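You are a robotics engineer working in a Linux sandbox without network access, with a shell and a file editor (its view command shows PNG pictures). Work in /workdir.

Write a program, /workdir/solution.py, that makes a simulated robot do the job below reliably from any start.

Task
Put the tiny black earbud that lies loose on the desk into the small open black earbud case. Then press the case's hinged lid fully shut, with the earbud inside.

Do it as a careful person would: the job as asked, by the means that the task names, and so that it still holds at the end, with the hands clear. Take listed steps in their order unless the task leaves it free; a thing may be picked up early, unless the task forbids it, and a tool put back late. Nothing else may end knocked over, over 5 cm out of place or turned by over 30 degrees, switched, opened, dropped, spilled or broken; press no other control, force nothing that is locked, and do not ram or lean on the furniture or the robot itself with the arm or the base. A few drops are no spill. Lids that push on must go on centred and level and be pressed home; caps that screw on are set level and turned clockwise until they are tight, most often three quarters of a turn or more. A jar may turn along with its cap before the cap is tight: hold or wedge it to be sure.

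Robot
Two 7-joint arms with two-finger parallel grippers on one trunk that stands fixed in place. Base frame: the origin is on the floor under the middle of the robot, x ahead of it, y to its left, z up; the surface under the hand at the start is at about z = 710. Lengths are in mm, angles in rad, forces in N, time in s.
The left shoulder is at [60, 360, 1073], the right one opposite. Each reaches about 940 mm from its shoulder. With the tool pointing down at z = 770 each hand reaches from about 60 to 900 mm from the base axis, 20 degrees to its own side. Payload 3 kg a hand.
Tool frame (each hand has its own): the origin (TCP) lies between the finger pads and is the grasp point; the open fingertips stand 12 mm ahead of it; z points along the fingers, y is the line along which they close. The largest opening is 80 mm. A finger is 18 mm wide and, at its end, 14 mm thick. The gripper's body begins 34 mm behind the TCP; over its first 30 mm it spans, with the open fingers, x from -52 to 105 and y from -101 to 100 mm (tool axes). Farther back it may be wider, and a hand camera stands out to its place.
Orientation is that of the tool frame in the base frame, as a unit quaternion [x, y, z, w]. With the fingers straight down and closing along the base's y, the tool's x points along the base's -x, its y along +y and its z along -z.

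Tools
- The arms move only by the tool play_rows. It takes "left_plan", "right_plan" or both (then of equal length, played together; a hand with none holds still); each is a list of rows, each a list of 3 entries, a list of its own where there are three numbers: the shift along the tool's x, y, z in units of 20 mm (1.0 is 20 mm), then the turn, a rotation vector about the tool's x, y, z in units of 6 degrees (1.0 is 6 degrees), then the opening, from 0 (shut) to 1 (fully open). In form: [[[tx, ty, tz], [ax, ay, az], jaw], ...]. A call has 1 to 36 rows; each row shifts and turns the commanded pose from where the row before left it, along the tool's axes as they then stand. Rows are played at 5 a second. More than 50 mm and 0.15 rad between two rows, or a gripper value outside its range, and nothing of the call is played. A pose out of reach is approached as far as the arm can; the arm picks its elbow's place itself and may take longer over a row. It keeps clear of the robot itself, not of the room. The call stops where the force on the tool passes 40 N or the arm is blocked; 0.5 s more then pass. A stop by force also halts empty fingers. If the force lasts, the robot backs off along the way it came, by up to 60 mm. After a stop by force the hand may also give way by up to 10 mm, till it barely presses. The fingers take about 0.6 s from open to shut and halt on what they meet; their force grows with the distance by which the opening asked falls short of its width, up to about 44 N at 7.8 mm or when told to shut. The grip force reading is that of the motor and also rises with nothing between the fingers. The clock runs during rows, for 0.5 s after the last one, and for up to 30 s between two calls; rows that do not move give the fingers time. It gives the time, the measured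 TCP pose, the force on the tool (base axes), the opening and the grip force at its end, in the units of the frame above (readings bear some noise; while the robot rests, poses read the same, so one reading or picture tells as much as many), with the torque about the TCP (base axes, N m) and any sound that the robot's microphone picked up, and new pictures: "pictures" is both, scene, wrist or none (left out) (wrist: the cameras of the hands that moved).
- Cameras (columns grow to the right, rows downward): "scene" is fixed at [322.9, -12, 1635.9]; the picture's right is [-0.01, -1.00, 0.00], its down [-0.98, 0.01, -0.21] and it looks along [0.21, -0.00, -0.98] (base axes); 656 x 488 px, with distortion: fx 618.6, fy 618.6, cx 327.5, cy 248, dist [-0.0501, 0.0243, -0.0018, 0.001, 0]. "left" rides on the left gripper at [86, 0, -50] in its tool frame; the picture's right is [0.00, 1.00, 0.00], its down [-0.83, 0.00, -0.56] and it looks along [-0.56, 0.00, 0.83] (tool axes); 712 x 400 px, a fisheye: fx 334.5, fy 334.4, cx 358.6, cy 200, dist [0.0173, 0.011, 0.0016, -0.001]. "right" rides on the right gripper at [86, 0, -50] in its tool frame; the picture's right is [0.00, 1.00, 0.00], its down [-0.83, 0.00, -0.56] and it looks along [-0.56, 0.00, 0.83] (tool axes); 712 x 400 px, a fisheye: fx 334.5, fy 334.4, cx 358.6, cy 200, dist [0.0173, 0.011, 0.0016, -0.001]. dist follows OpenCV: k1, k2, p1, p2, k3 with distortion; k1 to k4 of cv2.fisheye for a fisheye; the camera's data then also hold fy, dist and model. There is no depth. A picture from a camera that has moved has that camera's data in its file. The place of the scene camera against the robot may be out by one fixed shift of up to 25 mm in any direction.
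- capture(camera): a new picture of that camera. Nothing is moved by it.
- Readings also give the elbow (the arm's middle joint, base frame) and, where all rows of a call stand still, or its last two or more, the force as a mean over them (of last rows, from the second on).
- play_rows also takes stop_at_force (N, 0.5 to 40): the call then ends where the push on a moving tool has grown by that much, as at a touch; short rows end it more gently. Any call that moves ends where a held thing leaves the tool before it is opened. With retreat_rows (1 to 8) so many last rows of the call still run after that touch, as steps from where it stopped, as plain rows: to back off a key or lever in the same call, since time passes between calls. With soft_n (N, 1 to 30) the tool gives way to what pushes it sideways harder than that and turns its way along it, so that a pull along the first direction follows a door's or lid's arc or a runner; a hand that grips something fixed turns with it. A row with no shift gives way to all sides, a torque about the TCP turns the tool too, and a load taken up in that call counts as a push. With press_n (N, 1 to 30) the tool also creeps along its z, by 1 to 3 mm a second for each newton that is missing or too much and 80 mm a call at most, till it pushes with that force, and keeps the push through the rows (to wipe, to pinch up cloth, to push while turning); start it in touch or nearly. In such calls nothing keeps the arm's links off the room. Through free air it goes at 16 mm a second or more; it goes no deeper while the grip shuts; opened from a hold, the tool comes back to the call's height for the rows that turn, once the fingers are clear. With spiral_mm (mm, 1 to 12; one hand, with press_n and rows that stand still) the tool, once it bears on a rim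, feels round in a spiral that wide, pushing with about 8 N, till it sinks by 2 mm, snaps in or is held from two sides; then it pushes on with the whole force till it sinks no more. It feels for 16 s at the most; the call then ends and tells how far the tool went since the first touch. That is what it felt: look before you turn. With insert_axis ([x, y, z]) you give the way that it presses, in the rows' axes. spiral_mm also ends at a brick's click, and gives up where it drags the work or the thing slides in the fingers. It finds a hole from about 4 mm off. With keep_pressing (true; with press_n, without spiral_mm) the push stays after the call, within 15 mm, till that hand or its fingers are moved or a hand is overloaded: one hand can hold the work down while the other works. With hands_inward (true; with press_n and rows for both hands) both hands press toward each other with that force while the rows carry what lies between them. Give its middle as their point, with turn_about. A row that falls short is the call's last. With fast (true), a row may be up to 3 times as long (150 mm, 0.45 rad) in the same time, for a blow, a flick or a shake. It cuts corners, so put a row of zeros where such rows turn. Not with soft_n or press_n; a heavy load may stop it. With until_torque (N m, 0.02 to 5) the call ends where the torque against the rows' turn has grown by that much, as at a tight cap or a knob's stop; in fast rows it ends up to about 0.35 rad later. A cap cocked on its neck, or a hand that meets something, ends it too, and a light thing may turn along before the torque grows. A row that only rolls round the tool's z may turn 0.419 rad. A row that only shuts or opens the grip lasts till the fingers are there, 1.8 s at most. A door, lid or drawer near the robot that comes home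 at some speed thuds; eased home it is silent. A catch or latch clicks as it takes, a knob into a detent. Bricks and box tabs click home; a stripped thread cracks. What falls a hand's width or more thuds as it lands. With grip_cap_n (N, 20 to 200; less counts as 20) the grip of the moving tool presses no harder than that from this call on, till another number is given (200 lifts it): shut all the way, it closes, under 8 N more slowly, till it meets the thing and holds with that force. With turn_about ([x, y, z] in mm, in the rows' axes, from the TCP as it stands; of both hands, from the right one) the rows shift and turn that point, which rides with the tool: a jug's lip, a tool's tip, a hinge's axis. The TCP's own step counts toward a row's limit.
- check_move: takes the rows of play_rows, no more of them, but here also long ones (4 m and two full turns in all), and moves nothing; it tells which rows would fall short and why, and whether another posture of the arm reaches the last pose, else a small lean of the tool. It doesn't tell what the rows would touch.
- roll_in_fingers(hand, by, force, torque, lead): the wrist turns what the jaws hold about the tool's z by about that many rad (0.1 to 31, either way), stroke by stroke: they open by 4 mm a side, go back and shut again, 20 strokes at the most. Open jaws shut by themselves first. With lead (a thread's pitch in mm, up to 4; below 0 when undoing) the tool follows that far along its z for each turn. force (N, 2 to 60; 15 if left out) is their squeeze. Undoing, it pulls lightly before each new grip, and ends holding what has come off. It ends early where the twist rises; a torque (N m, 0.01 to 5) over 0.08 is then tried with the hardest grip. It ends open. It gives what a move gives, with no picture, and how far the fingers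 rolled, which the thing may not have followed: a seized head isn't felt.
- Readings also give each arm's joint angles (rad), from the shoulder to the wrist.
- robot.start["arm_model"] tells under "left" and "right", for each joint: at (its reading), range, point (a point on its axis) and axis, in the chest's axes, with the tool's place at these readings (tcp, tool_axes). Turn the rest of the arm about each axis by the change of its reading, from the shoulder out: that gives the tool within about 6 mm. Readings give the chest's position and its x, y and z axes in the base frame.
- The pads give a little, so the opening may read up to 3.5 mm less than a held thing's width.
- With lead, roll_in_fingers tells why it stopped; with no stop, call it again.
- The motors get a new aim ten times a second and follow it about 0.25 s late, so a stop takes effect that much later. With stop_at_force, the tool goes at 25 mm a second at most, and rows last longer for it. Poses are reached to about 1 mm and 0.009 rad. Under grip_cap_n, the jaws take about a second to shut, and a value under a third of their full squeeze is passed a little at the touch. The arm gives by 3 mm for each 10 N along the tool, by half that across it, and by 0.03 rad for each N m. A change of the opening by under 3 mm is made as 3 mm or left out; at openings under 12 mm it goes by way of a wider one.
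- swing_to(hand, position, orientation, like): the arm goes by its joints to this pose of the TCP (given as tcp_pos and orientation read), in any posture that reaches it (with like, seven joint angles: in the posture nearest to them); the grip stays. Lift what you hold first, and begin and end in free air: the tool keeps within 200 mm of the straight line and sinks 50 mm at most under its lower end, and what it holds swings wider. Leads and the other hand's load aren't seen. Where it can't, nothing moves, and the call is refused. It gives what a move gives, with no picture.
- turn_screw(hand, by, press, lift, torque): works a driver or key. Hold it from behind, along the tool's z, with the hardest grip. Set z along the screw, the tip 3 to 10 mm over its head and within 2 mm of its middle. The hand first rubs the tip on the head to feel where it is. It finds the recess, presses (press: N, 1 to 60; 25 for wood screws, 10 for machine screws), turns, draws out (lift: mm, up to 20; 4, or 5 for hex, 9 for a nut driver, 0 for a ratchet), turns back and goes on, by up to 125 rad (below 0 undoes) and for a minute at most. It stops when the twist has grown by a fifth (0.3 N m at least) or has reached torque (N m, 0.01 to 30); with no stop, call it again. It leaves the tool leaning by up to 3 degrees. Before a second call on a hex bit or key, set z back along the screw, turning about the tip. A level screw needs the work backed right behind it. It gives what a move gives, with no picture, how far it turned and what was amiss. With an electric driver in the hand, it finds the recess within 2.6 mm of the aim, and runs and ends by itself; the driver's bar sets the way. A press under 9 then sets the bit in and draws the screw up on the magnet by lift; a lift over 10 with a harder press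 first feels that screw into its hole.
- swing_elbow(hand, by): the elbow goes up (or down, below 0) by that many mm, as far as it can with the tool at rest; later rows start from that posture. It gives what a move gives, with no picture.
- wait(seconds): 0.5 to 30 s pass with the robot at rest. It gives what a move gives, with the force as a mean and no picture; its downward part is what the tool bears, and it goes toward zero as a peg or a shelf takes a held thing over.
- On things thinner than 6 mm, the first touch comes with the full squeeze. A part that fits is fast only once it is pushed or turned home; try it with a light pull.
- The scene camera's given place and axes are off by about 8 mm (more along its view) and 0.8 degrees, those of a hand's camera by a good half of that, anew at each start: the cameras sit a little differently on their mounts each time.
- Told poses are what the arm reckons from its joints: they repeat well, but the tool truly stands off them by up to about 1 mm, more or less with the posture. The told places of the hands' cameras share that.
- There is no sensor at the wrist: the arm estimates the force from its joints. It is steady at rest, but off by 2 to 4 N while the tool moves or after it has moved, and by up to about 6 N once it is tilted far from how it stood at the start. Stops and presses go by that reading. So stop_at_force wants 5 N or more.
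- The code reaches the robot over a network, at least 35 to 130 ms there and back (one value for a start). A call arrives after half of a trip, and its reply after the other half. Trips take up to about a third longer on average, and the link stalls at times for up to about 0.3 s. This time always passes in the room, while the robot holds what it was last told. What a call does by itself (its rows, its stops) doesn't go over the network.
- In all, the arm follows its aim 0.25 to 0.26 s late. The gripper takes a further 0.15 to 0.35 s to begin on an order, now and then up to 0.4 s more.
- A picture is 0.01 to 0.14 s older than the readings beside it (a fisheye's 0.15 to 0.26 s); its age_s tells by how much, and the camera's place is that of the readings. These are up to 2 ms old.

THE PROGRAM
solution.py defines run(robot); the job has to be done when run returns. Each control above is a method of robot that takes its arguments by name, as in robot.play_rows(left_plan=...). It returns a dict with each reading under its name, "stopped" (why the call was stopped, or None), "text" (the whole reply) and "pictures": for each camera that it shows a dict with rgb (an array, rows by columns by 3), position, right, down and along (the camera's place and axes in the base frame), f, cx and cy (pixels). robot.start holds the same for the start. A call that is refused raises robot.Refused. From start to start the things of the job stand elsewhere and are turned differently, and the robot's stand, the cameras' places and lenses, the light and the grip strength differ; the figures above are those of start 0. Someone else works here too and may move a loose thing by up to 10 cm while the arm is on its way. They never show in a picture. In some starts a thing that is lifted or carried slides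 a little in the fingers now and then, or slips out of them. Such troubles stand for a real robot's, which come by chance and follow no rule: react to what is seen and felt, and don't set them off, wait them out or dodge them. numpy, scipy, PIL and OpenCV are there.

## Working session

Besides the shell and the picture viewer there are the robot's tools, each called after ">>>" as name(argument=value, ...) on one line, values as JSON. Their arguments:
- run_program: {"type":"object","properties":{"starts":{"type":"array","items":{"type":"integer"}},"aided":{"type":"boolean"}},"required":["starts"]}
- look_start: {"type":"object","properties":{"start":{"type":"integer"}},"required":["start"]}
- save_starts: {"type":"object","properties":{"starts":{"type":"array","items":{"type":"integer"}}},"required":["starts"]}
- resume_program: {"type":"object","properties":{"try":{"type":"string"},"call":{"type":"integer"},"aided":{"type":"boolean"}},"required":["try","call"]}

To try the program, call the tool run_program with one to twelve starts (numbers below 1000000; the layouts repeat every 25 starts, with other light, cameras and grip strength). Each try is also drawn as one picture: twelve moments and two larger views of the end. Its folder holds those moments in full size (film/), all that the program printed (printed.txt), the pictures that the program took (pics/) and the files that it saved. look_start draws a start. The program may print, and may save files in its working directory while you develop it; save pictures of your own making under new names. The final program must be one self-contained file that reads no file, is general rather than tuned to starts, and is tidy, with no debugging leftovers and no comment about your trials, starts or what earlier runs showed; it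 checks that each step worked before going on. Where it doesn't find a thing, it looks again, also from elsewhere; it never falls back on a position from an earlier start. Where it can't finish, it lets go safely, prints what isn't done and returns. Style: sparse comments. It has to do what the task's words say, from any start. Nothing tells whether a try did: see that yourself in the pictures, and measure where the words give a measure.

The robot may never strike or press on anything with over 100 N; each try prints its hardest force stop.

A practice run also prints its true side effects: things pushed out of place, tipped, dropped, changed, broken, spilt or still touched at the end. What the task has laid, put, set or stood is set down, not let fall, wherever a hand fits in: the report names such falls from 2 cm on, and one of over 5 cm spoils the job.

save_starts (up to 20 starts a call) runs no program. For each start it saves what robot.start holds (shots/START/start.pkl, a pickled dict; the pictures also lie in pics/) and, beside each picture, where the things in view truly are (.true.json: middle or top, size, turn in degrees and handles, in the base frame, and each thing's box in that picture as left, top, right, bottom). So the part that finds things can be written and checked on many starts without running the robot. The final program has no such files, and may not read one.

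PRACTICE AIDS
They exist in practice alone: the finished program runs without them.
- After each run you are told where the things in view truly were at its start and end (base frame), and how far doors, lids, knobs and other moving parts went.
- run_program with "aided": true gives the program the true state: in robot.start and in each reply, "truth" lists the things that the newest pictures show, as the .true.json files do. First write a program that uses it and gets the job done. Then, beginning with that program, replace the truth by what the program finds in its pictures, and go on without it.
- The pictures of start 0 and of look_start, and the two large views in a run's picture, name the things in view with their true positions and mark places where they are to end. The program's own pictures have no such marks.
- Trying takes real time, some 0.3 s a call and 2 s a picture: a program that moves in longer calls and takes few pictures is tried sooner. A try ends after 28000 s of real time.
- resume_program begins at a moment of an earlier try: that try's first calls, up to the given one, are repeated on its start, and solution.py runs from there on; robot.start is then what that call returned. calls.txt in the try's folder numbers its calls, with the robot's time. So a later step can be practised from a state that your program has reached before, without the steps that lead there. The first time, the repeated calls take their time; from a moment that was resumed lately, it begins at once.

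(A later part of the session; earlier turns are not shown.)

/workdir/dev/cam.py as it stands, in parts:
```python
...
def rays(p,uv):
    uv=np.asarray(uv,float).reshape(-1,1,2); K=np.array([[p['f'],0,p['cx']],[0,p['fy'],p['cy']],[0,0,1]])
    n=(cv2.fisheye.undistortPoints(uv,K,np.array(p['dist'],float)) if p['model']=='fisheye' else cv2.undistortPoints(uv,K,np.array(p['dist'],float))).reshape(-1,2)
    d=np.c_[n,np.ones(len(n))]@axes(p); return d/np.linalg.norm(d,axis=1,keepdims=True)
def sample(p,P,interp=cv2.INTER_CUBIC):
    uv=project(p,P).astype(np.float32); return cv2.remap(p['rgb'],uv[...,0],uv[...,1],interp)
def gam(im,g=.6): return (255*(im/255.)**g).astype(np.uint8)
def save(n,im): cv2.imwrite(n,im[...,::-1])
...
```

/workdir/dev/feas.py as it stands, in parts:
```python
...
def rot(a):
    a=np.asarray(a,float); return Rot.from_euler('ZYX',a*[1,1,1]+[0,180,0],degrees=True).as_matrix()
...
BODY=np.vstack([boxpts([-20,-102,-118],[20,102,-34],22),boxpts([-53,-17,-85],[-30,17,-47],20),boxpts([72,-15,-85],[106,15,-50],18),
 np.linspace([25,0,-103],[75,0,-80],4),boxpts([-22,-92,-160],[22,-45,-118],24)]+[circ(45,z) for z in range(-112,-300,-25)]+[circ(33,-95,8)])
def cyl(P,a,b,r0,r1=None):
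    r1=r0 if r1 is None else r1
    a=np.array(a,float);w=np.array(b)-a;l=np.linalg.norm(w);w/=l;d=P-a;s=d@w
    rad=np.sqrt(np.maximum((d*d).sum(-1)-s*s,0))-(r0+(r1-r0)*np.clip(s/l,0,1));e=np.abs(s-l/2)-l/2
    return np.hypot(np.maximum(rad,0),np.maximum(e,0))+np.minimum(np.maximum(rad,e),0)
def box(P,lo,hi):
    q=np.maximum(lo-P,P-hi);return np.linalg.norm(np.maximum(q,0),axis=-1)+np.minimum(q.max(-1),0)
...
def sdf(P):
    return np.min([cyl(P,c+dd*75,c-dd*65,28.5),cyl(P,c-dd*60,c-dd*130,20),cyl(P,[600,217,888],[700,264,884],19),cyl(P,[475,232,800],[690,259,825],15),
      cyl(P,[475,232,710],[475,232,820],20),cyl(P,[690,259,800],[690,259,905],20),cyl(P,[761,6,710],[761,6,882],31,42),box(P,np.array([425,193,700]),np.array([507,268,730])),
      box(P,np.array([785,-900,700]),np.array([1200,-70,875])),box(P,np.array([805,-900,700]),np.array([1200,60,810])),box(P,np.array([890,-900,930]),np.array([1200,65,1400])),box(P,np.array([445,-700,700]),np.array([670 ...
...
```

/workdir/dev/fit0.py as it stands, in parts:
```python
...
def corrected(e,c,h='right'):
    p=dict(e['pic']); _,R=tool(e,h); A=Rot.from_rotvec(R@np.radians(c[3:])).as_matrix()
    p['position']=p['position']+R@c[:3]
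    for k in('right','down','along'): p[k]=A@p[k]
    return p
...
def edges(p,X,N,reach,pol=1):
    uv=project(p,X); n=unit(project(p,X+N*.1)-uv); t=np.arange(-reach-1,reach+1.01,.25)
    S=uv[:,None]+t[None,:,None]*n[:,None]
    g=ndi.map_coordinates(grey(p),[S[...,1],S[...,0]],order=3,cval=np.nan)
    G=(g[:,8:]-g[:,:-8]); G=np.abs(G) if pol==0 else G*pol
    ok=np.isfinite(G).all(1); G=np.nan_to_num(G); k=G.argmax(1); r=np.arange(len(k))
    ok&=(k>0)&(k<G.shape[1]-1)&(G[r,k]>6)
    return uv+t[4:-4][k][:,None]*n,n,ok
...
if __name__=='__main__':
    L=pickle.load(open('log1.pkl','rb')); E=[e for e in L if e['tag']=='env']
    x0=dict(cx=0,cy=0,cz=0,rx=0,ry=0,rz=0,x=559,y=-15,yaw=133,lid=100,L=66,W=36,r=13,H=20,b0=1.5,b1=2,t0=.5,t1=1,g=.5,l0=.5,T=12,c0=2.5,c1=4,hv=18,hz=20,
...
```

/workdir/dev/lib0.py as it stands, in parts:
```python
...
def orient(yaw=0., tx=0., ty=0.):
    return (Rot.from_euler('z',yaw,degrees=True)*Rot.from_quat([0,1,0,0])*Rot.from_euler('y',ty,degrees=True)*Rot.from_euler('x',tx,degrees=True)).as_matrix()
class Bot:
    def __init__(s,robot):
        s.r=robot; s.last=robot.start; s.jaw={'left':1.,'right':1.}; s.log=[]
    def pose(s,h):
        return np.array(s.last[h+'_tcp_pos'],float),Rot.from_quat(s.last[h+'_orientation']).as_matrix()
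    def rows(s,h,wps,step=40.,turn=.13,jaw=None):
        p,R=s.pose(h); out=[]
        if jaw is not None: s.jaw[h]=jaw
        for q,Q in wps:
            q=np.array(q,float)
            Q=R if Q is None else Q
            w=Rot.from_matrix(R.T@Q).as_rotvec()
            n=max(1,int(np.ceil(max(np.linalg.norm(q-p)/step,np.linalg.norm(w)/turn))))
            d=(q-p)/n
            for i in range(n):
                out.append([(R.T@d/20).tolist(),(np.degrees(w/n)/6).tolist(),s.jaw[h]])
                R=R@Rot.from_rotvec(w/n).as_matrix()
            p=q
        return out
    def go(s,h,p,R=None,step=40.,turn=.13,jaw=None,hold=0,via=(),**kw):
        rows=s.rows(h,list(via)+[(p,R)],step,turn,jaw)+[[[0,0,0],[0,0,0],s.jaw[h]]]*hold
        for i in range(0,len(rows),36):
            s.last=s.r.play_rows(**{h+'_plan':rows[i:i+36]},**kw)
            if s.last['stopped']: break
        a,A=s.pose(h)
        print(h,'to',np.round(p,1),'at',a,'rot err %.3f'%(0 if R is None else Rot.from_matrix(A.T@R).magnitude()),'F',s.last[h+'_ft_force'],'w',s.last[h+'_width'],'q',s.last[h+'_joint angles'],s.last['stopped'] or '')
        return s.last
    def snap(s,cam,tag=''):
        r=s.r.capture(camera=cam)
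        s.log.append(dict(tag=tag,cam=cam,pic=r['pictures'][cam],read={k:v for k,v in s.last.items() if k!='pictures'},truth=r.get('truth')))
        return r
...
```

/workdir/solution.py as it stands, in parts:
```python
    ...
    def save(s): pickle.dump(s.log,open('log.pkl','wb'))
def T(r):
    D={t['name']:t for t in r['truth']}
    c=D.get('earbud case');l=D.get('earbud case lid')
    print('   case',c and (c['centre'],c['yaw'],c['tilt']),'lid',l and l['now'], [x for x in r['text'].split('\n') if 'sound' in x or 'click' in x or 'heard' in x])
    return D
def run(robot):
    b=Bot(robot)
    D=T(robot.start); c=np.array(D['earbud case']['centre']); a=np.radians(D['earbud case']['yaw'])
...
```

```bash
cd /workdir/dev; cat > feas2.py <<'E'
from feas import *
import os
lo=np.array([200,-350,640.]); 
if not os.path.exists('/tmp/sdf.npy'):
    G=np.zeros((360,380,220),np.float16)
    for i in range(360):
        P=np.stack(np.meshgrid([lo[0]+2*i],lo[1]+2*np.arange(380),lo[2]+2*np.arange(220),indexing='ij'),-1)[0]
        G[i]=np.min([cyl(P,c+dd*63,c-dd*65,28),cyl(P,c+dd*75,c+dd*63,22,28),cyl(P,c-dd*60,c-dd*130,20),cyl(P,[600,217,888],[700,264,884],19),cyl(P,[475,232,800],[690,259,825],15),
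      cyl(P,[475,232,710],[475,232,820],20),cyl(P,[690,259,800],[690,259,905],20),cyl(P,[761,6,710],[761,6,882],31,42),box(P,np.array([425,193,700]),np.array([507,268,730])),
      box(P,np.array([785,-900,700]),np.array([1200,-70,875])),box(P,np.array([805,-900,700]),np.array([1200,60,810])),box(P,np.array([890,-900,930]),np.array([1200,65,1400])),box(P,np.array([445,-700,700]),np.array([670,-255,738])),P[...,2]-710+5],0)
    np.save('/tmp/sdf.npy',G)
G=np.load('/tmp/sdf.npy')
def look(P):
    i=np.clip(((P-lo.astype(np.float32))*.5+.5).astype(np.int32),0,np.array(G.shape)-1); return G[i[...,0],i[...,1],i[...,2]]
def best(B,T,pos):
    idx=np.arange(len(B)); cl=look(B[:,::7]+(T+pos)[:,None].astype(np.float32)).min(1).astype(float)
    o=np.argsort(-cl); b=-99;bi=0
    for k in range(0,len(o),300):
        j=o[k:k+300]
        if cl[j[0]]<=b: break
        f=look(B[j]+(T[j]+pos)[:,None].astype(np.float32)).min(1)
        if f.max()>b: b=float(f.max());bi=j[f.argmax()]
    return b,bi
if __name__=='__main__':
    A=np.array([(y,p,0,s) for y in range(-110,250,6) for p in range(-33,52,4) for s in(-28,-14,0,14,28)]); R=rot(A[:,:3]); B=np.einsum('nij,pj->npi',R,BODY).astype(np.float32)
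    tz=710+1+12*np.cos(np.radians(A[:,1]))+9*abs(np.sin(np.radians(A[:,1])))
    T=-R[:,:,1]*A[:,3:]; T[:,2]=tz
    for x in list(range(700,670,-25))+list(range(610,480,-15)):
        print(x,' '.join('%3d(%4d,%3d,%3d)'%(b,A[i,0],A[i,1],A[i,3]) for b,i in (best(B,T,np.array([x,y,0])) for y in range(130,20,-20))))
    for p in [(522,67),(582,105),(509,120),(499,92),(560,37),(683,65)]:
        b,i=best(B,T,np.array([*p,0])); print(p,b,A[i])
E
time python3 feas2.py
```

```text
700  38( -38, -1, 14)  39( -32, -1,-14)  36( -32, -9,-28)  29( -14,-13,-28)  19(  -8,-21,-28)  17(  10,-25,-28)
675  28( -38,  3,  0)  34( -38, -1,-14)  38( -38, -5,-28)  30( -20, -5,-28)  31( -56, -5, 28)  27( -44,-13, 28)
610  20( 184,-25,-28)  21( 148,-21, 28)  21( 160,-21, 28)  24( 124,-17, 14)  26( 142,-21,-28)  31( 148,-17,-28)
595  13( 172,-29,-14)  15( 142,-25, 28)  17( 124,-25, 28)  22( 124,-21, 28)  25( 238, 39,-28)  31( 244, 31,-14)
580   8( 142,-29, 28)  11( 136,-29, 28)  13( 244, 47,-28)  19( 244, 39,-28)  28( 244, 35,-28)  33( 244, 31,-28)
565   4( 142,-33, 28)   5( 160,-33, 28)   5( 106,-33, 28)  10( 238, 35,-28)  20( 220, 35,-28)  30( -14, 27, 28)
550   1( -20, 39,-28)   1( -44,-33, 28)   0( 130,-33, 28)   3( 208, 31,-28)  16( -14, 31, 28)  31( -20, 31, 28)
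535  11( 238, 47, 28)   7(-110, 47, 28)   5(  52,-33,-28)   5( 130, 35,-28)  18( -20, 35, 28)  29( -32, 35, 28)
520  16( 226, 43, 28)  17( 244, 43, 28)  14(-110, 35, 28)  13( 136, 31,-28)  25( 148, 35,-28)  30( 178, 31,-28)
505  21( 220, 39, 28)  24( 232, 39, 28)  25(-104, 39, 28)  23( -86, 39, 28)  30( 154, 31,-28)  33( 172, 27,-28)
490  25( 220, 35, 28)  29( 226, 35, 28)  29( 238, 31, 28)  33(-110, 31, 28)  37( 154, 27,-28)  39( 172, 23,-28)
(522, 67) 13.9375 [142  31   0 -28]
(582, 105) 12.7734375 [130 -29   0  28]
(509, 120) 21.046875 [226  39   0  28]
(499, 92) 26.84375 [244  35   0  28]
(560, 37) 26.828125 [-14  27   0  28]
(683, 65) 30.421875 [-14  -9   0 -28]
real	0m21.888s
user	0m20.012s
sys	0m1.792s
```

```bash
cd /workdir/dev; python3 - <<'E'
s=open('lib0.py').read()
s=s.replace("s.log=[]\n","s.log=[]; s.cmd={}\n",1)
s=s.replace("p,R=s.pose(h); out=[]","p,R=s.cmd.get(h) or s.pose(h); out=[]")
s=s.replace("        return out\n","        s.cmd[h]=(p,R)\n        return out\n")
s=s.replace("if s.last['stopped']: break","if s.last['stopped']: s.cmd[h]=None; break")
s=s[:s.index("        print(h,'to'")]+"        print('to',np.round(p,1),'err',(a-p).round(1),'F',s.last[h+'_ft_force'],'w',s.last[h+'_width'],s.last[h+'_grip_force'],s.last['stopped'] or '',[x for x in s.last['text'].split('\\n') if 'heard' in x])\n"+s[s.index("        return s.last\n"):]
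s+='''
def T(r):
    D={t['name']:t for t in r['truth']}
    c=D.get('earbud case');l=D.get('earbud case lid');e=D.get('earbud')
    print('   case',c and (c['centre'],c['yaw'],c['tilt']),'lid',l and l['now'],'bud',e and (e['centre'],e['yaw'],e['tilt'],e['size']))
    return D
'''
open('lib0.py','w').write(s)
E
cat > e3.py <<'E'
def run(robot):
    b=Bot(robot); h='right'
    D=T(robot.start); c=np.array(D['earbud case']['centre']); a=np.radians(D['earbud case']['yaw']); e=np.array(D['earbud']['centre'])
    u=np.array([np.cos(a),np.sin(a),0]); v=np.array([-u[1],u[0],0]); c[2]=0; e[2]=0; Z=np.array([0,0,1.])
    R=orient(np.degrees(a)+90,0,-20)
    b.go(h,c+u*-62+Z*900,R,hold=1)
    b.go(h,c+u*-62+Z*790,R,hold=1); T(b.snap(h))
    b.go(h,c+u*-62+Z*735,R,hold=1,step=10); T(b.snap(h))
    b.go(h,c+u*-62+Z*735,R,hold=8,jaw=0.,grip_cap_n=20); T(b.snap(h))
    b.go(h,c+u*-62+Z*738,R,hold=1)
    R2=orient(np.degrees(a)+90+50,0,-20); q=np.array([480,-85,0.])
    b.go(h,q+Z*738,R2,hold=1,step=10); T(b.snap(h))
    b.go(h,q+Z*735,R2,hold=1); b.go(h,q+Z*735,R2,hold=4,jaw=.2); T(b.snap(h))
    b.go(h,q+Z*800,R2,hold=1,step=20); D=T(b.snap(h))
    c=np.array(D['earbud case']['centre']); a=np.radians(D['earbud case']['yaw']);c[2]=0
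    R=orient(60,0,-25); y=R[:,1]
    b.go(h,e-y*28+Z*790,R,hold=2,jaw=1.); T(b.snap(h))
    b.go(h,e-y*28+Z*726,R,hold=1,step=10); T(b.snap(h))
    b.go(h,e-y*28+Z*726,R,hold=8,jaw=0.); T(b.snap(h))
    b.go(h,e-y*28+Z*790,R,hold=1,step=20); T(b.snap(h)); w=b.last['right_width']
    R=orient(np.degrees(a)+90,0,-10)
    b.go(h,c+Z*790,R,hold=1); T(b.snap(h))
    for z in (745,738,733,730):
        b.go(h,c+Z*z,R,hold=1,step=10); T(b.snap(h))
    b.go(h,c+Z*730,R,hold=5,jaw=(w+7)/80); T(b.snap(h))
    b.go(h,c+Z*790,R,hold=1,step=10); T(b.snap(h))
    b.go(h,c+Z*900+[0,-80,0],R,hold=1); T(b.snap(h))
    b.save()
E
cat lib0.py e3.py > ../solution.py
```

```text
(no output)
```

>>> run_program(starts=[12], aided=true)

```text
start 12: the program ran to its end; ended at 43 s after 39 calls; force stops 0; side effects: microphone was changed; picture: runs/006_start12/film.png
truly, at the start (base frame, mm): earbud middle [407.0, -101.0, 716.0], turned -37.0 degrees; earbud case middle [514.0, -100.0, 720.0], turned -105.0 degrees; earbud case lid middle [540.0, -107.0, 747.0], turned to 100.0 degrees (shut 0.0, open 100.0); microphone forearm middle [606.0, 190.0, 884.0], turned to -0.0 degrees (shut -40.0, open 60.0); microphone mute button middle [521.0, 90.0, 893.0], slid to -0.0 (shut 0.0, open 2.0); microphone middle [514.0, 74.0, 860.0], turned to -0.0 degrees (shut -10.0, open 45.0); microphone arm middle [535.0, 196.0, 813.0], turned to 0.0 degrees (shut -50.0, open 15.0); left ctrl key middle [506.0, -346.0, 729.0], slid to -0.0 (shut 0.0, open 3.0); left shift key middle [525.0, -355.0, 730.0], slid to -0.0 (shut 0.0, open 3.0); caps key middle [544.0, -351.0, 731.0], slid to -0.0 (shut 0.0, open 3.0); sys key middle [506.0, -370.0, 729.0], slid to -0.0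 (shut 0.0, open 3.0); tab key middle [563.0, -348.0, 732.0], slid to -0.0 (shut 0.0, open 3.0); a key middle [544.0, -377.0, 731.0], slid to -0.0 (shut 0.0, open 3.0); z key middle [525.0, -386.0, 730.0], slid to -0.0 (shut 0.0, open 3.0); tick key middle [582.0, -344.0, 733.0], slid to -0.0 (shut 0.0, open 3.0); q key middle [563.0, -372.0, 732.0], slid to -0.0 (shut 0.0, open 3.0)
truly, at the end (base frame, mm): earbud middle [500.0, -111.0, 722.0], turned -53.0 degrees; earbud case middle [499.0, -111.0, 722.0], turned -56.0 degrees; earbud case lid middle [524.0, -93.0, 745.0], turned to 100.0 degrees (shut 0.0, open 100.0); microphone forearm middle [603.0, 189.0, 884.0], turned to -13.3 degrees (shut -40.0, open 60.0); microphone mute button middle [494.0, 118.0, 878.0], slid to -0.0 (shut 0.0, open 2.0); microphone arm middle [536.0, 190.0, 813.0], turned to -2.9 degrees (shut -50.0, open 15.0); microphone middle [486.0, 108.0, 842.0], turned to -10.0 degrees (shut -10.0, open 45.0); left ctrl key middle [506.0, -346.0, 729.0], slid to -0.0 (shut 0.0, open 3.0); caps key middle [544.0, -351.0, 731.0], slid to -0.0 (shut 0.0, open 3.0); left shift key middle [525.0, -355.0, 730.0], slid to -0.0 (shut 0.0, open 3.0); tab key middle [563.0, -348.0, 732.0], slid to -0.0 (shut 0.0, open 3.0); tick key middle [582.0, -344.0, 733.0], slid to -0.0 (shut 0.0, open 3.0); esc key middle [601.0, -344.0, 734.0], slid to -0.0 (shut 0.0, open 3.0); sys key middle [506.0, -370.0, 729.0], slid to -0.0 (shut 0.0, open 3.0); one key middle [582.0, -363.0, 733.0], slid to -0.0 (shut 0.0, open 3.0); q key middle [563.0, -372.0, 732.0], slid to -0.0 (shut 0.0, open 3.0)
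truly, parts that move: earbud case lid turns from 0 (shut) to 100 (open) degrees: 100 at the start, 100 to 100 on the way, 100 at the end; microphone forearm turns from -40 (shut) to 60 (open) degrees: -0 at the start, -13.3 to -0 on the way, -13.3 at the end; microphone mute button slides from 0 (shut) to 2 (open) mm: -0 at the start, -0 to -0 on the way, -0 at the end; microphone turns from -10 (shut) to 45 (open) degrees: -0 at the start, -10 to -0 on the way, -10 at the end; microphone arm turns from -50 (shut) to 15 (open) degrees: 0 at the start, -2.9 to 0 on the way, -2.9 at the end; left ctrl key slides from 0 (shut) to 3 (open) mm: -0 at the start, -0 to -0 on the way, -0 at the end; left shift key slides from 0 (shut) to 3 (open) mm: -0 at the start, -0 to -0 on the way, -0 at the end; caps key slides from 0 (shut) to 3 (open) mm: -0 at the start, -0 to -0 on the way, -0 at the end
0, 15.0, 12.0])
to [480. -85. 800.] err [ 0.9  0.2 -0.2] F [0.7, 2.1, 0.3] w 16.3 0.1  []
   case ([499.0, -111.0, 722.0], -56.0, 7) lid 100.0 bud ([407.0, -101.0, 716.0], -37.0, 0, [18.0, 15.0, 12.0])
to [ 431.2 -115.   790. ] err [1.  0.3 0.4] F [-1.1, 1.4, -0.9] w 80.0 0.1  []
   case ([499.0, -111.0, 722.0], -56.0, 7) lid 100.0 bud ([407.0, -101.0, 716.0], -37.0, 0, [18.0, 15.0, 12.0])
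to [ 431.2 -115.   726. ] err [ 0.9 -0.1  1. ] F [-0.2, 1.2, 4.2] w 80.0 0.1  []
   case ([499.0, -111.0, 722.0], -56.0, 7) lid 100.0 bud ([407.0, -101.0, 716.0], -37.0, 0, [18.0, 15.0, 12.0])
to [ 431.2 -115.   726. ] err [ 0.7  0.6 -0.7] F [-0.5, 1.5, 0.8] w 17.5 19.7  []
   case ([499.0, -111.0, 722.0], -56.0, 7) lid 100.0 bud ([432.0, -114.0, 716.0], -29.0, 1, [18.0, 15.0, 12.0])
to [ 431.2 -115.   790. ] err [ 0.6 -0.1 -0.1] F [0.0, 1.2, -1.2] w 17.5 19.4  []
   case ([499.0, -111.0, 722.0], -56.0, 7) lid 100.0 bud ([432.0, -115.0, 781.0], -29.0, 1, [18.0, 15.0, 12.0])
to [ 499. -111.  790.] err [ 1.2  0.  -0.4] F [0.4, -0.2, -0.8] w 17.5 19.7  []
   case ([499.0, -111.0, 722.0], -56.0, 7) lid 100.0 bud ([498.0, -112.0, 780.0], -55.0, 16, [18.0, 15.0, 12.0])
to [ 499. -111.  745.] err [ 0.4 -0.2 -0.2] F [-1.4, -0.3, -0.3] w 17.5 19.3  []
   case ([499.0, -111.0, 722.0], -56.0, 7) lid 100.0 bud ([498.0, -112.0, 736.0], -55.0, 16, [18.0, 15.0, 12.0])
to [ 499. -111.  738.] err [ 0.8  0.1 -0.4] F [-1.2, 1.0, 0.6] w 17.5 19.9  []
   case ([499.0, -111.0, 722.0], -56.0, 7) lid 100.0 bud ([498.0, -112.0, 728.0], -55.0, 16, [18.0, 15.0, 12.0])
to [ 499. -111.  733.] err [ 1.  -0.1 -0.5] F [-0.1, 1.7, 1.2] w 17.5 19.2  []
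   case ([499.0, -111.0, 722.0], -56.0, 7) lid 100.0 bud ([498.0, -112.0, 723.0], -55.0, 16, [18.0, 15.0, 12.0])
to [ 499. -111.  730.] err [1.3 0.2 2.2] F [-0.9, 1.3, 7.9] w 17.5 19.6  []
   case ([499.0, -111.0, 722.0], -56.0, 7) lid 100.0 bud ([499.0, -112.0, 723.0], -55.0, 15, [18.0, 15.0, 12.0])
to [ 499. -111.  730.] err [1.3 0.2 2.4] F [0.9, 2.3, 0.3] w 24.4 0.1  []
   case ([499.0, -111.0, 722.0], -56.0, 7) lid 100.0 bud ([500.0, -111.0, 722.0], -53.0, 7, [18.0, 15.0, 12.0])
to [ 499. -111.  790.] err [ 0.  -0.4 -1.3] F [-0.2, 1.2, -1.0] w 24.4 0.0  []
   case ([499.0, -111.0, 722.0], -56.0, 7) lid 100.0 bud ([500.0, -111.0, 722.0], -53.0, 7, [18.0, 15.0, 12.0])
to [ 499. -191.  900.] err [ 0.3 -0.2 -1. ] F [0.7, 0.6, 0.1] w 24.4 0.2  []
   case ([499.0, -111.0, 722.0], -56.0, 7) lid 100.0 bud ([500.0, -111.0, 722.0], -53.0, 7, [18.0, 15.0, 12.0])
```

```bash
cd /workdir/dev; head -18 ../runs/006_start12/printed.txt | cut -c1-150; cp ../runs/006_start12/log.pkl log3.pkl; cat > v9.py <<'E'
from cam import *
L=pickle.load(open('log3.pkl','rb'))
ims=[gam(L[i]['pic']['rgb'])[130:400,160:560] for i in [0,2,6,8,9,10,14,15,16]]
save('/tmp/a.png',np.vstack([np.hstack(ims[i:i+3]) for i in range(0,9,3)]))
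E
python3 v9.py
```

```text
   case ([514.0, -100.0, 720.0], -105.0, 0) lid 100.0 bud ([407.0, -101.0, 716.0], -37.0, 0, [18.0, 15.0, 12.0])
to [530.  -40.1 900. ] err [ 0.4  0.  -0.5] F [0.6, 1.8, -1.9] w 80.0 0.0  []
to [530.  -40.1 790. ] err [-0.   0.4 -0.1] F [0.8, -0.2, 0.8] w 80.0 0.0  []
   case ([514.0, -100.0, 720.0], -105.0, 0) lid 100.0 bud ([407.0, -101.0, 716.0], -37.0, 0, [18.0, 15.0, 12.0])
to [530.  -40.1 735. ] err [ 0.8  0.  -0.1] F [-0.4, 0.7, -1.3] w 80.0 0.1  []
   case ([514.0, -100.0, 720.0], -105.0, 0) lid 100.0 bud ([407.0, -101.0, 716.0], -37.0, 0, [18.0, 15.0, 12.0])
to [530.  -40.1 735. ] err [ 0.8 -0.2  0. ] F [-0.6, 0.7, -1.1] w 2.3 20.6  []
   case ([522.0, -70.0, 720.0], -105.0, 0) lid 100.0 bud ([407.0, -101.0, 716.0], -37.0, 0, [18.0, 15.0, 12.0])
to [530.  -40.1 738. ] err [ 0.8 -0.1 -0.1] F [-0.8, 1.4, -1.6] w 2.3 20.1  []
to [480. -85. 738.] err [ 0.3 -0.7  0. ] F [-0.2, 1.4, -1.5] w 2.3 20.3  []
   case ([498.0, -112.0, 723.0], -55.0, 0) lid 100.0 bud ([407.0, -101.0, 716.0], -37.0, 0, [18.0, 15.0, 12.0])
to [480. -85. 735.] err [0.6 0.3 0.6] F [-0.4, 0.6, 1.8] w 2.3 20.5  []
to [480. -85. 735.] err [0.6 0.3 0.5] F [-0.9, 0.6, -0.4] w 16.3 0.1  []
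   case ([499.0, -111.0, 722.0], -56.0, 7) lid 100.0 bud ([407.0, -101.0, 716.0], -37.0, 0, [18.0, 15.0, 12.0])
to [480. -85. 800.] err [ 0.9  0.2 -0.2] F [0.7, 2.1, 0.3] w 16.3 0.1  []
   case ([499.0, -111.0, 722.0], -56.0, 7) lid 100.0 bud ([407.0, -101.0, 716.0], -37.0, 0, [18.0, 15.0, 12.0])
to [ 431.2 -115.   790. ] err [1.  0.3 0.4] F [-1.1, 1.4, -0.9] w 80.0 0.1  []
   case ([499.0, -111.0, 722.0], -56.0, 7) lid 100.0 bud ([407.0, -101.0, 716.0], -37.0, 0, [18.0, 15.0, 12.0])
```

View /tmp/a.png

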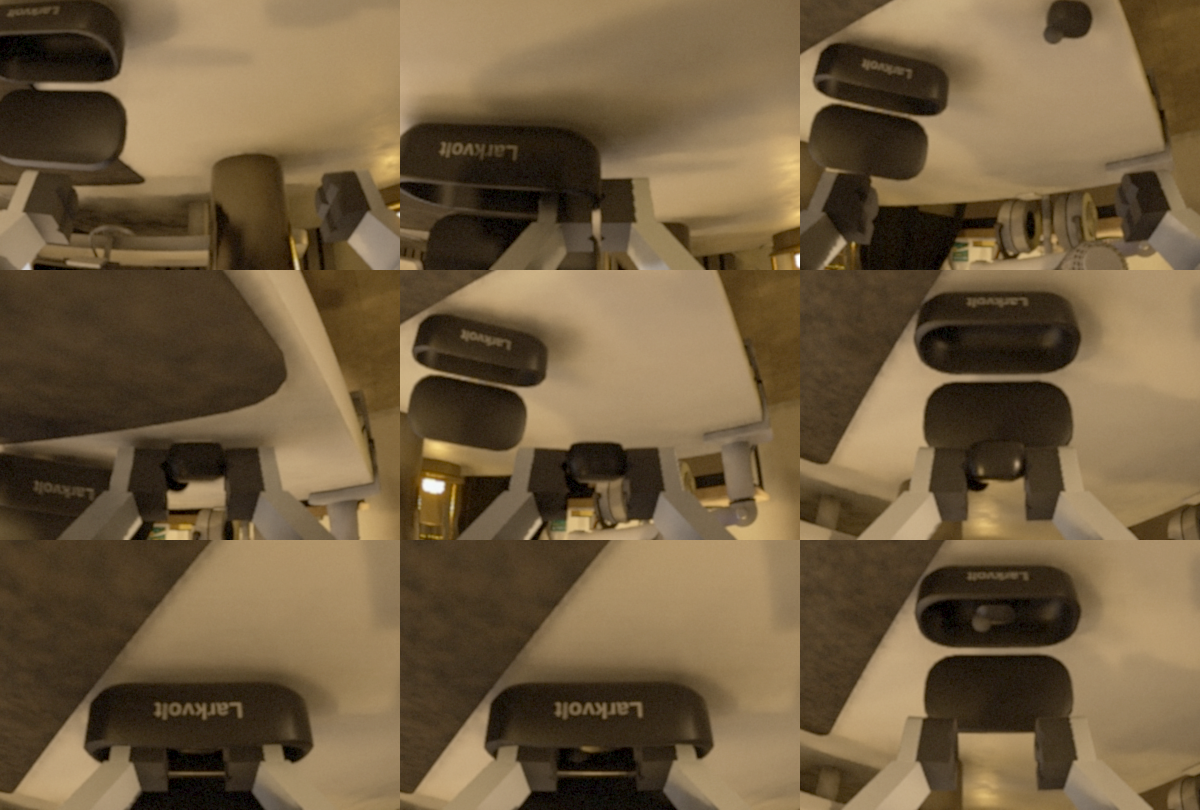

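```bash
cd /workdir/dev; cat > feas3.py <<'E'
from feas2 import *
A=np.array([(y,p,r,s) for y in range(-110,250,6) for p in range(-33,56,4) for r in(0,6,12) for s in(-1,1)],float); A[:,2]*=A[:,3]; 
R=rot(A[:,:3]); B=np.einsum('nij,pj->npi',R,BODY).astype(np.float32)
tip=np.c_[np.where(A[:,1]>0,-9,9),A[:,3]*50,np.full(len(A),12)]
T=-np.einsum('nij,nj->ni',R,tip); T[:,2]+=720
other=T[:,2]+np.einsum('nij,nj->ni',R,tip*[1,-1.08,1])[:,2]; ok=other>712
print('press-drag')
for x in range(580,510,-15):
    print(x,' '.join('%3d(%4d,%3d,%3d,%2d)'%(b,*A[ok][i]) for b,i in (best(B[ok],T[ok],np.array([x,y,0])) for y in range(130,40,-20))))
print('pinch: worst/mean over case yaw')
def pinch(x,y,cy):
    C=[]
    for wall,d,dev in [(0,31.5,(-15,0,15)),(180,31.5,(-15,0,15)),(-90,16.5,(0,))]:
        for dv in dev:
          for flip in(0,180):
            for p in range(-33,48,8):
                for s in(5,18,33):
                    a=np.radians(cy+wall); a2=a+np.radians(dv)
                    C.append((cy+wall+dv+90+flip,p,0,d*np.cos(a)+s*np.cos(a2),d*np.sin(a)+s*np.sin(a2)))
    C=np.array(C); R=rot(C[:,:3]); tip=np.c_[np.where(C[:,1]>0,-9,9)*np.minimum(1,abs(C[:,1])/20),0*C[:,1],np.full(len(C),12)]
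    T=-np.einsum('nij,nj->ni',R,tip); T[:,:2]+=C[:,3:]; T[:,2]=721+12*np.cos(np.radians(C[:,1]))+9*abs(np.sin(np.radians(C[:,1])))
    b,i=best(np.einsum('nij,pj->npi',R,BODY).astype(np.float32),T,np.array([x,y,0])); return b,C[i]
for x in range(700,470,-25):
    print(x,' '.join('%3d/%-3d'%(min(v),np.mean(v)) for v in ([pinch(x,y,cy)[0] for cy in range(0,360,30)] for y in range(130,0,-20))))
for c in [(518,112,79),(525,127,-171),(528,112,-113),(545,70,139),(520,61,-79),(687,107,-45),(648,43,89),(665,38,-49),(663,9,7),(485,105,155),(498,77,175)]: print(c,pinch(*c))
E
time python3 feas3.py
```

```text
press-drag
580  11(-104, 55,  0,-1)  15( -98, 51, -6,-1)  19( 244, 51, -6,-1)  25( 244, 47, -6,-1)  31( 244, 43,-12,-1)
565   8( 244, 55,  0, 1)  13(-110, 51,  0,-1)  20( 244, 47,  0,-1)  26( 244, 43,  0,-1)  33( 244, 39,  0,-1)
550  14( 238, 55,  6, 1)  14(-110, 51,  0, 1)   7( 244, 55,  0,-1)  18(  -8, 35,  0, 1)  30( 220, 39,  0,-1)
535  19( 226, 51,  6, 1)  20( 232, 47,  0, 1)  19(-110, 47,  0, 1)  20( 148, 39,  0,-1)  30( -44, 39,  0, 1)
520  24( 220, 47,  6, 1)  25( 232, 47,  6, 1)  29( 238, 43,  0, 1)  29( -98, 43,  0, 1)  33( 178, 35,  0,-1)
pinch: worst/mean over case yaw
700  13/27   16/26   15/25   10/23    7/20    3/17    8/16 
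675  12/24   13/24   19/24   18/25   12/25   12/26   15/28 
650  13/22   12/20    9/21   15/25   16/26   22/32   25/40 
625  10/19    7/16    8/17    9/21   14/27   18/35   30/42 
600   2/13    6/13   10/13   11/16   15/25   15/35   27/44 
575   0/6     6/9    13/15   16/22   19/27   22/34   31/42 
550  -6/4    -1/9    11/14   20/23   19/31   29/36   33/42 
525   0/13    1/18   15/24   19/29   30/33   35/38   43/46 
500  15/21   15/25   26/31   34/36   32/39   41/44   43/50 
475  25/29   29/35   34/40   40/43   43/47   43/50   53/56 
(518, 112, 79) (11.6640625, array([334.        , -33.        ,   0.        , -20.4767312 ,
       -60.58145981]))
(525, 127, -171) (12.1875, array([114.        ,  31.        ,   0.        , -61.25918283,
       -18.34999487]))
(528, 112, -113) (18.078125, array([-113.        ,   47.        ,    0.        ,  -45.56499025,
         19.34119086]))
(545, 70, 139) (25.0, array([589.        ,  47.        ,   0.        ,  48.67876792,
       -42.31580737]))
(520, 61, -79) (32.125, array([176.        ,  39.        ,   0.        ,   3.70851972,
       -63.84086994]))
(687, 107, -45) (24.015625, array([-45.       ,  -1.       ,   0.       , -15.2027958, -15.2027958]))
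(648, 43, 89) (39.5, array([344.        ,  -9.        ,   0.        ,  -9.64578354,
       -63.21683836]))
(665, 38, -49) (29.609375, array([131.        ,   7.        ,   0.        , -26.03748052,
       -22.6340365 ]))
(663, 9, 7) (26.84375, array([  7.        , -25.        ,   0.        ,   6.0325325 ,
       -49.13103451]))
(485, 105, 155) (35.0, array([230.        ,  39.        ,   0.        , -53.82816191,
        34.52446636]))
(498, 77, 175) (35.0, array([250.        ,  39.        ,   0.        , -36.07859609,
         4.45550661]))
real	0m16.135s
user	0m15.696s
sys	0m0.351s
```

```bash
cd /workdir/dev; cat > v10.py <<'E'
from fit0 import *
L=pickle.load(open('log1.pkl','rb')); E=[e for e in L if e['tag']=='env']
d=pickle.load(open('d1.pkl','rb')); cc=np.array([d[k] for k in('cx','cy','cz','rx','ry','rz')])
def line(a,b,N,views,z):
    X=np.linspace([*a,z],[*b,z],30)
    for i in views:
        p=corrected(E[i],cc); t,n,ok=edges(p,X,np.tile(N,(30,1)),7); w=rays(p,t[ok]); P=p['position']+w*((z-p['position'][2])/w[:,2])[:,None]
        k=0 if N[0] else 1
        f=np.polyfit(P[:,1-k],P[:,k],1) if len(P)>5 else [0,0]; print('  ',i,len(P),np.polyval(f,[a[1-k],b[1-k]]).round(1),np.median(P[:,k]).round(1))
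print('left');line((470,-91),(750,-89),[0,1,0],[0,1,2,7,9],713)
print('back');line((778,-110),(778,-200),[1,0,0],[0,1,3,7],713)
print('front');line((446,-110),(446,-240),[-1,0,0],[0,1,2,6],713)
print('desk');line((438,-80),(438,180),[1,0,0],[0,1],710)
y,x=np.meshgrid(np.arange(330,-330,-1.),np.arange(850,400,-1.))
save('/tmp/a.png',np.hstack([gam(sample(corrected(E[i],cc),np.dstack([x,y,x*0+712]))) for i in(0,1)]))
E
python3 v10.py
```

```text
left
   0 30 [-92.8 -92.7] -92.7
   1 30 [-91.9 -91.5] -91.7
   2 30 [-92.1 -87.9] -90.7
   7 30 [-94.3 -93.4] -94.0
   9 30 [-93.1 -92.6] -92.9
back
   0 30 [782.8 783. ] 782.8
   1 20 [785.9 775.3] 780.0
   3 30 [779.7 781.4] 780.5
   7 30 [781.2 781.5] 781.3
front
   0 30 [442.7 443.1] 442.9
   1 30 [441.8 442.4] 442.1
   2 30 [441.2 441.8] 441.6Traceback (most recent call last):
  File "/workdir/dev/v10.py", line 12, in <module>
    print('front');line((446,-110),(446,-240),[-1,0,0],[0,1,2,6],713)
                   ~~~~^^^^^^^^^^^^^^^^^^^^^^^^^^^^^^^^^^^^^^^^^^^^^^
  File "/workdir/dev/v10.py", line 7, in line
    p=corrected(E[i],cc); t,n,ok=edges(p,X,np.tile(N,(30,1)),7); w=rays(p,t[ok]); P=p['position']+w*((z-p['position'][2])/w[:,2])[:,None]
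                                                                   ~~~~^^^^^^^^^
  File "/workdir/dev/cam.py", line 17, in rays
    n=(cv2.fisheye.undistortPoints(uv,K,np.array(p['dist'],float)) if p['model']=='fisheye' else cv2.undistortPoints(uv,K,np.array(p['dist'],float))).reshape(-1,2)
      ^^^^^^^^^^^^^^^^^^^^^^^^^^^^^^^^^^^^^^^^^^^^^^^^^^^^^^^^^^^^^^^^^^^^^^^^^^^^^^^^^^^^^^^^^^^^^^^^^^^^^^^^^^^^^^^^^^^^^^^^^^^^^^^^^^^^^^^^^^^^^^^^^^^^^^^
AttributeError: 'NoneType' object has no attribute 'reshape'
```

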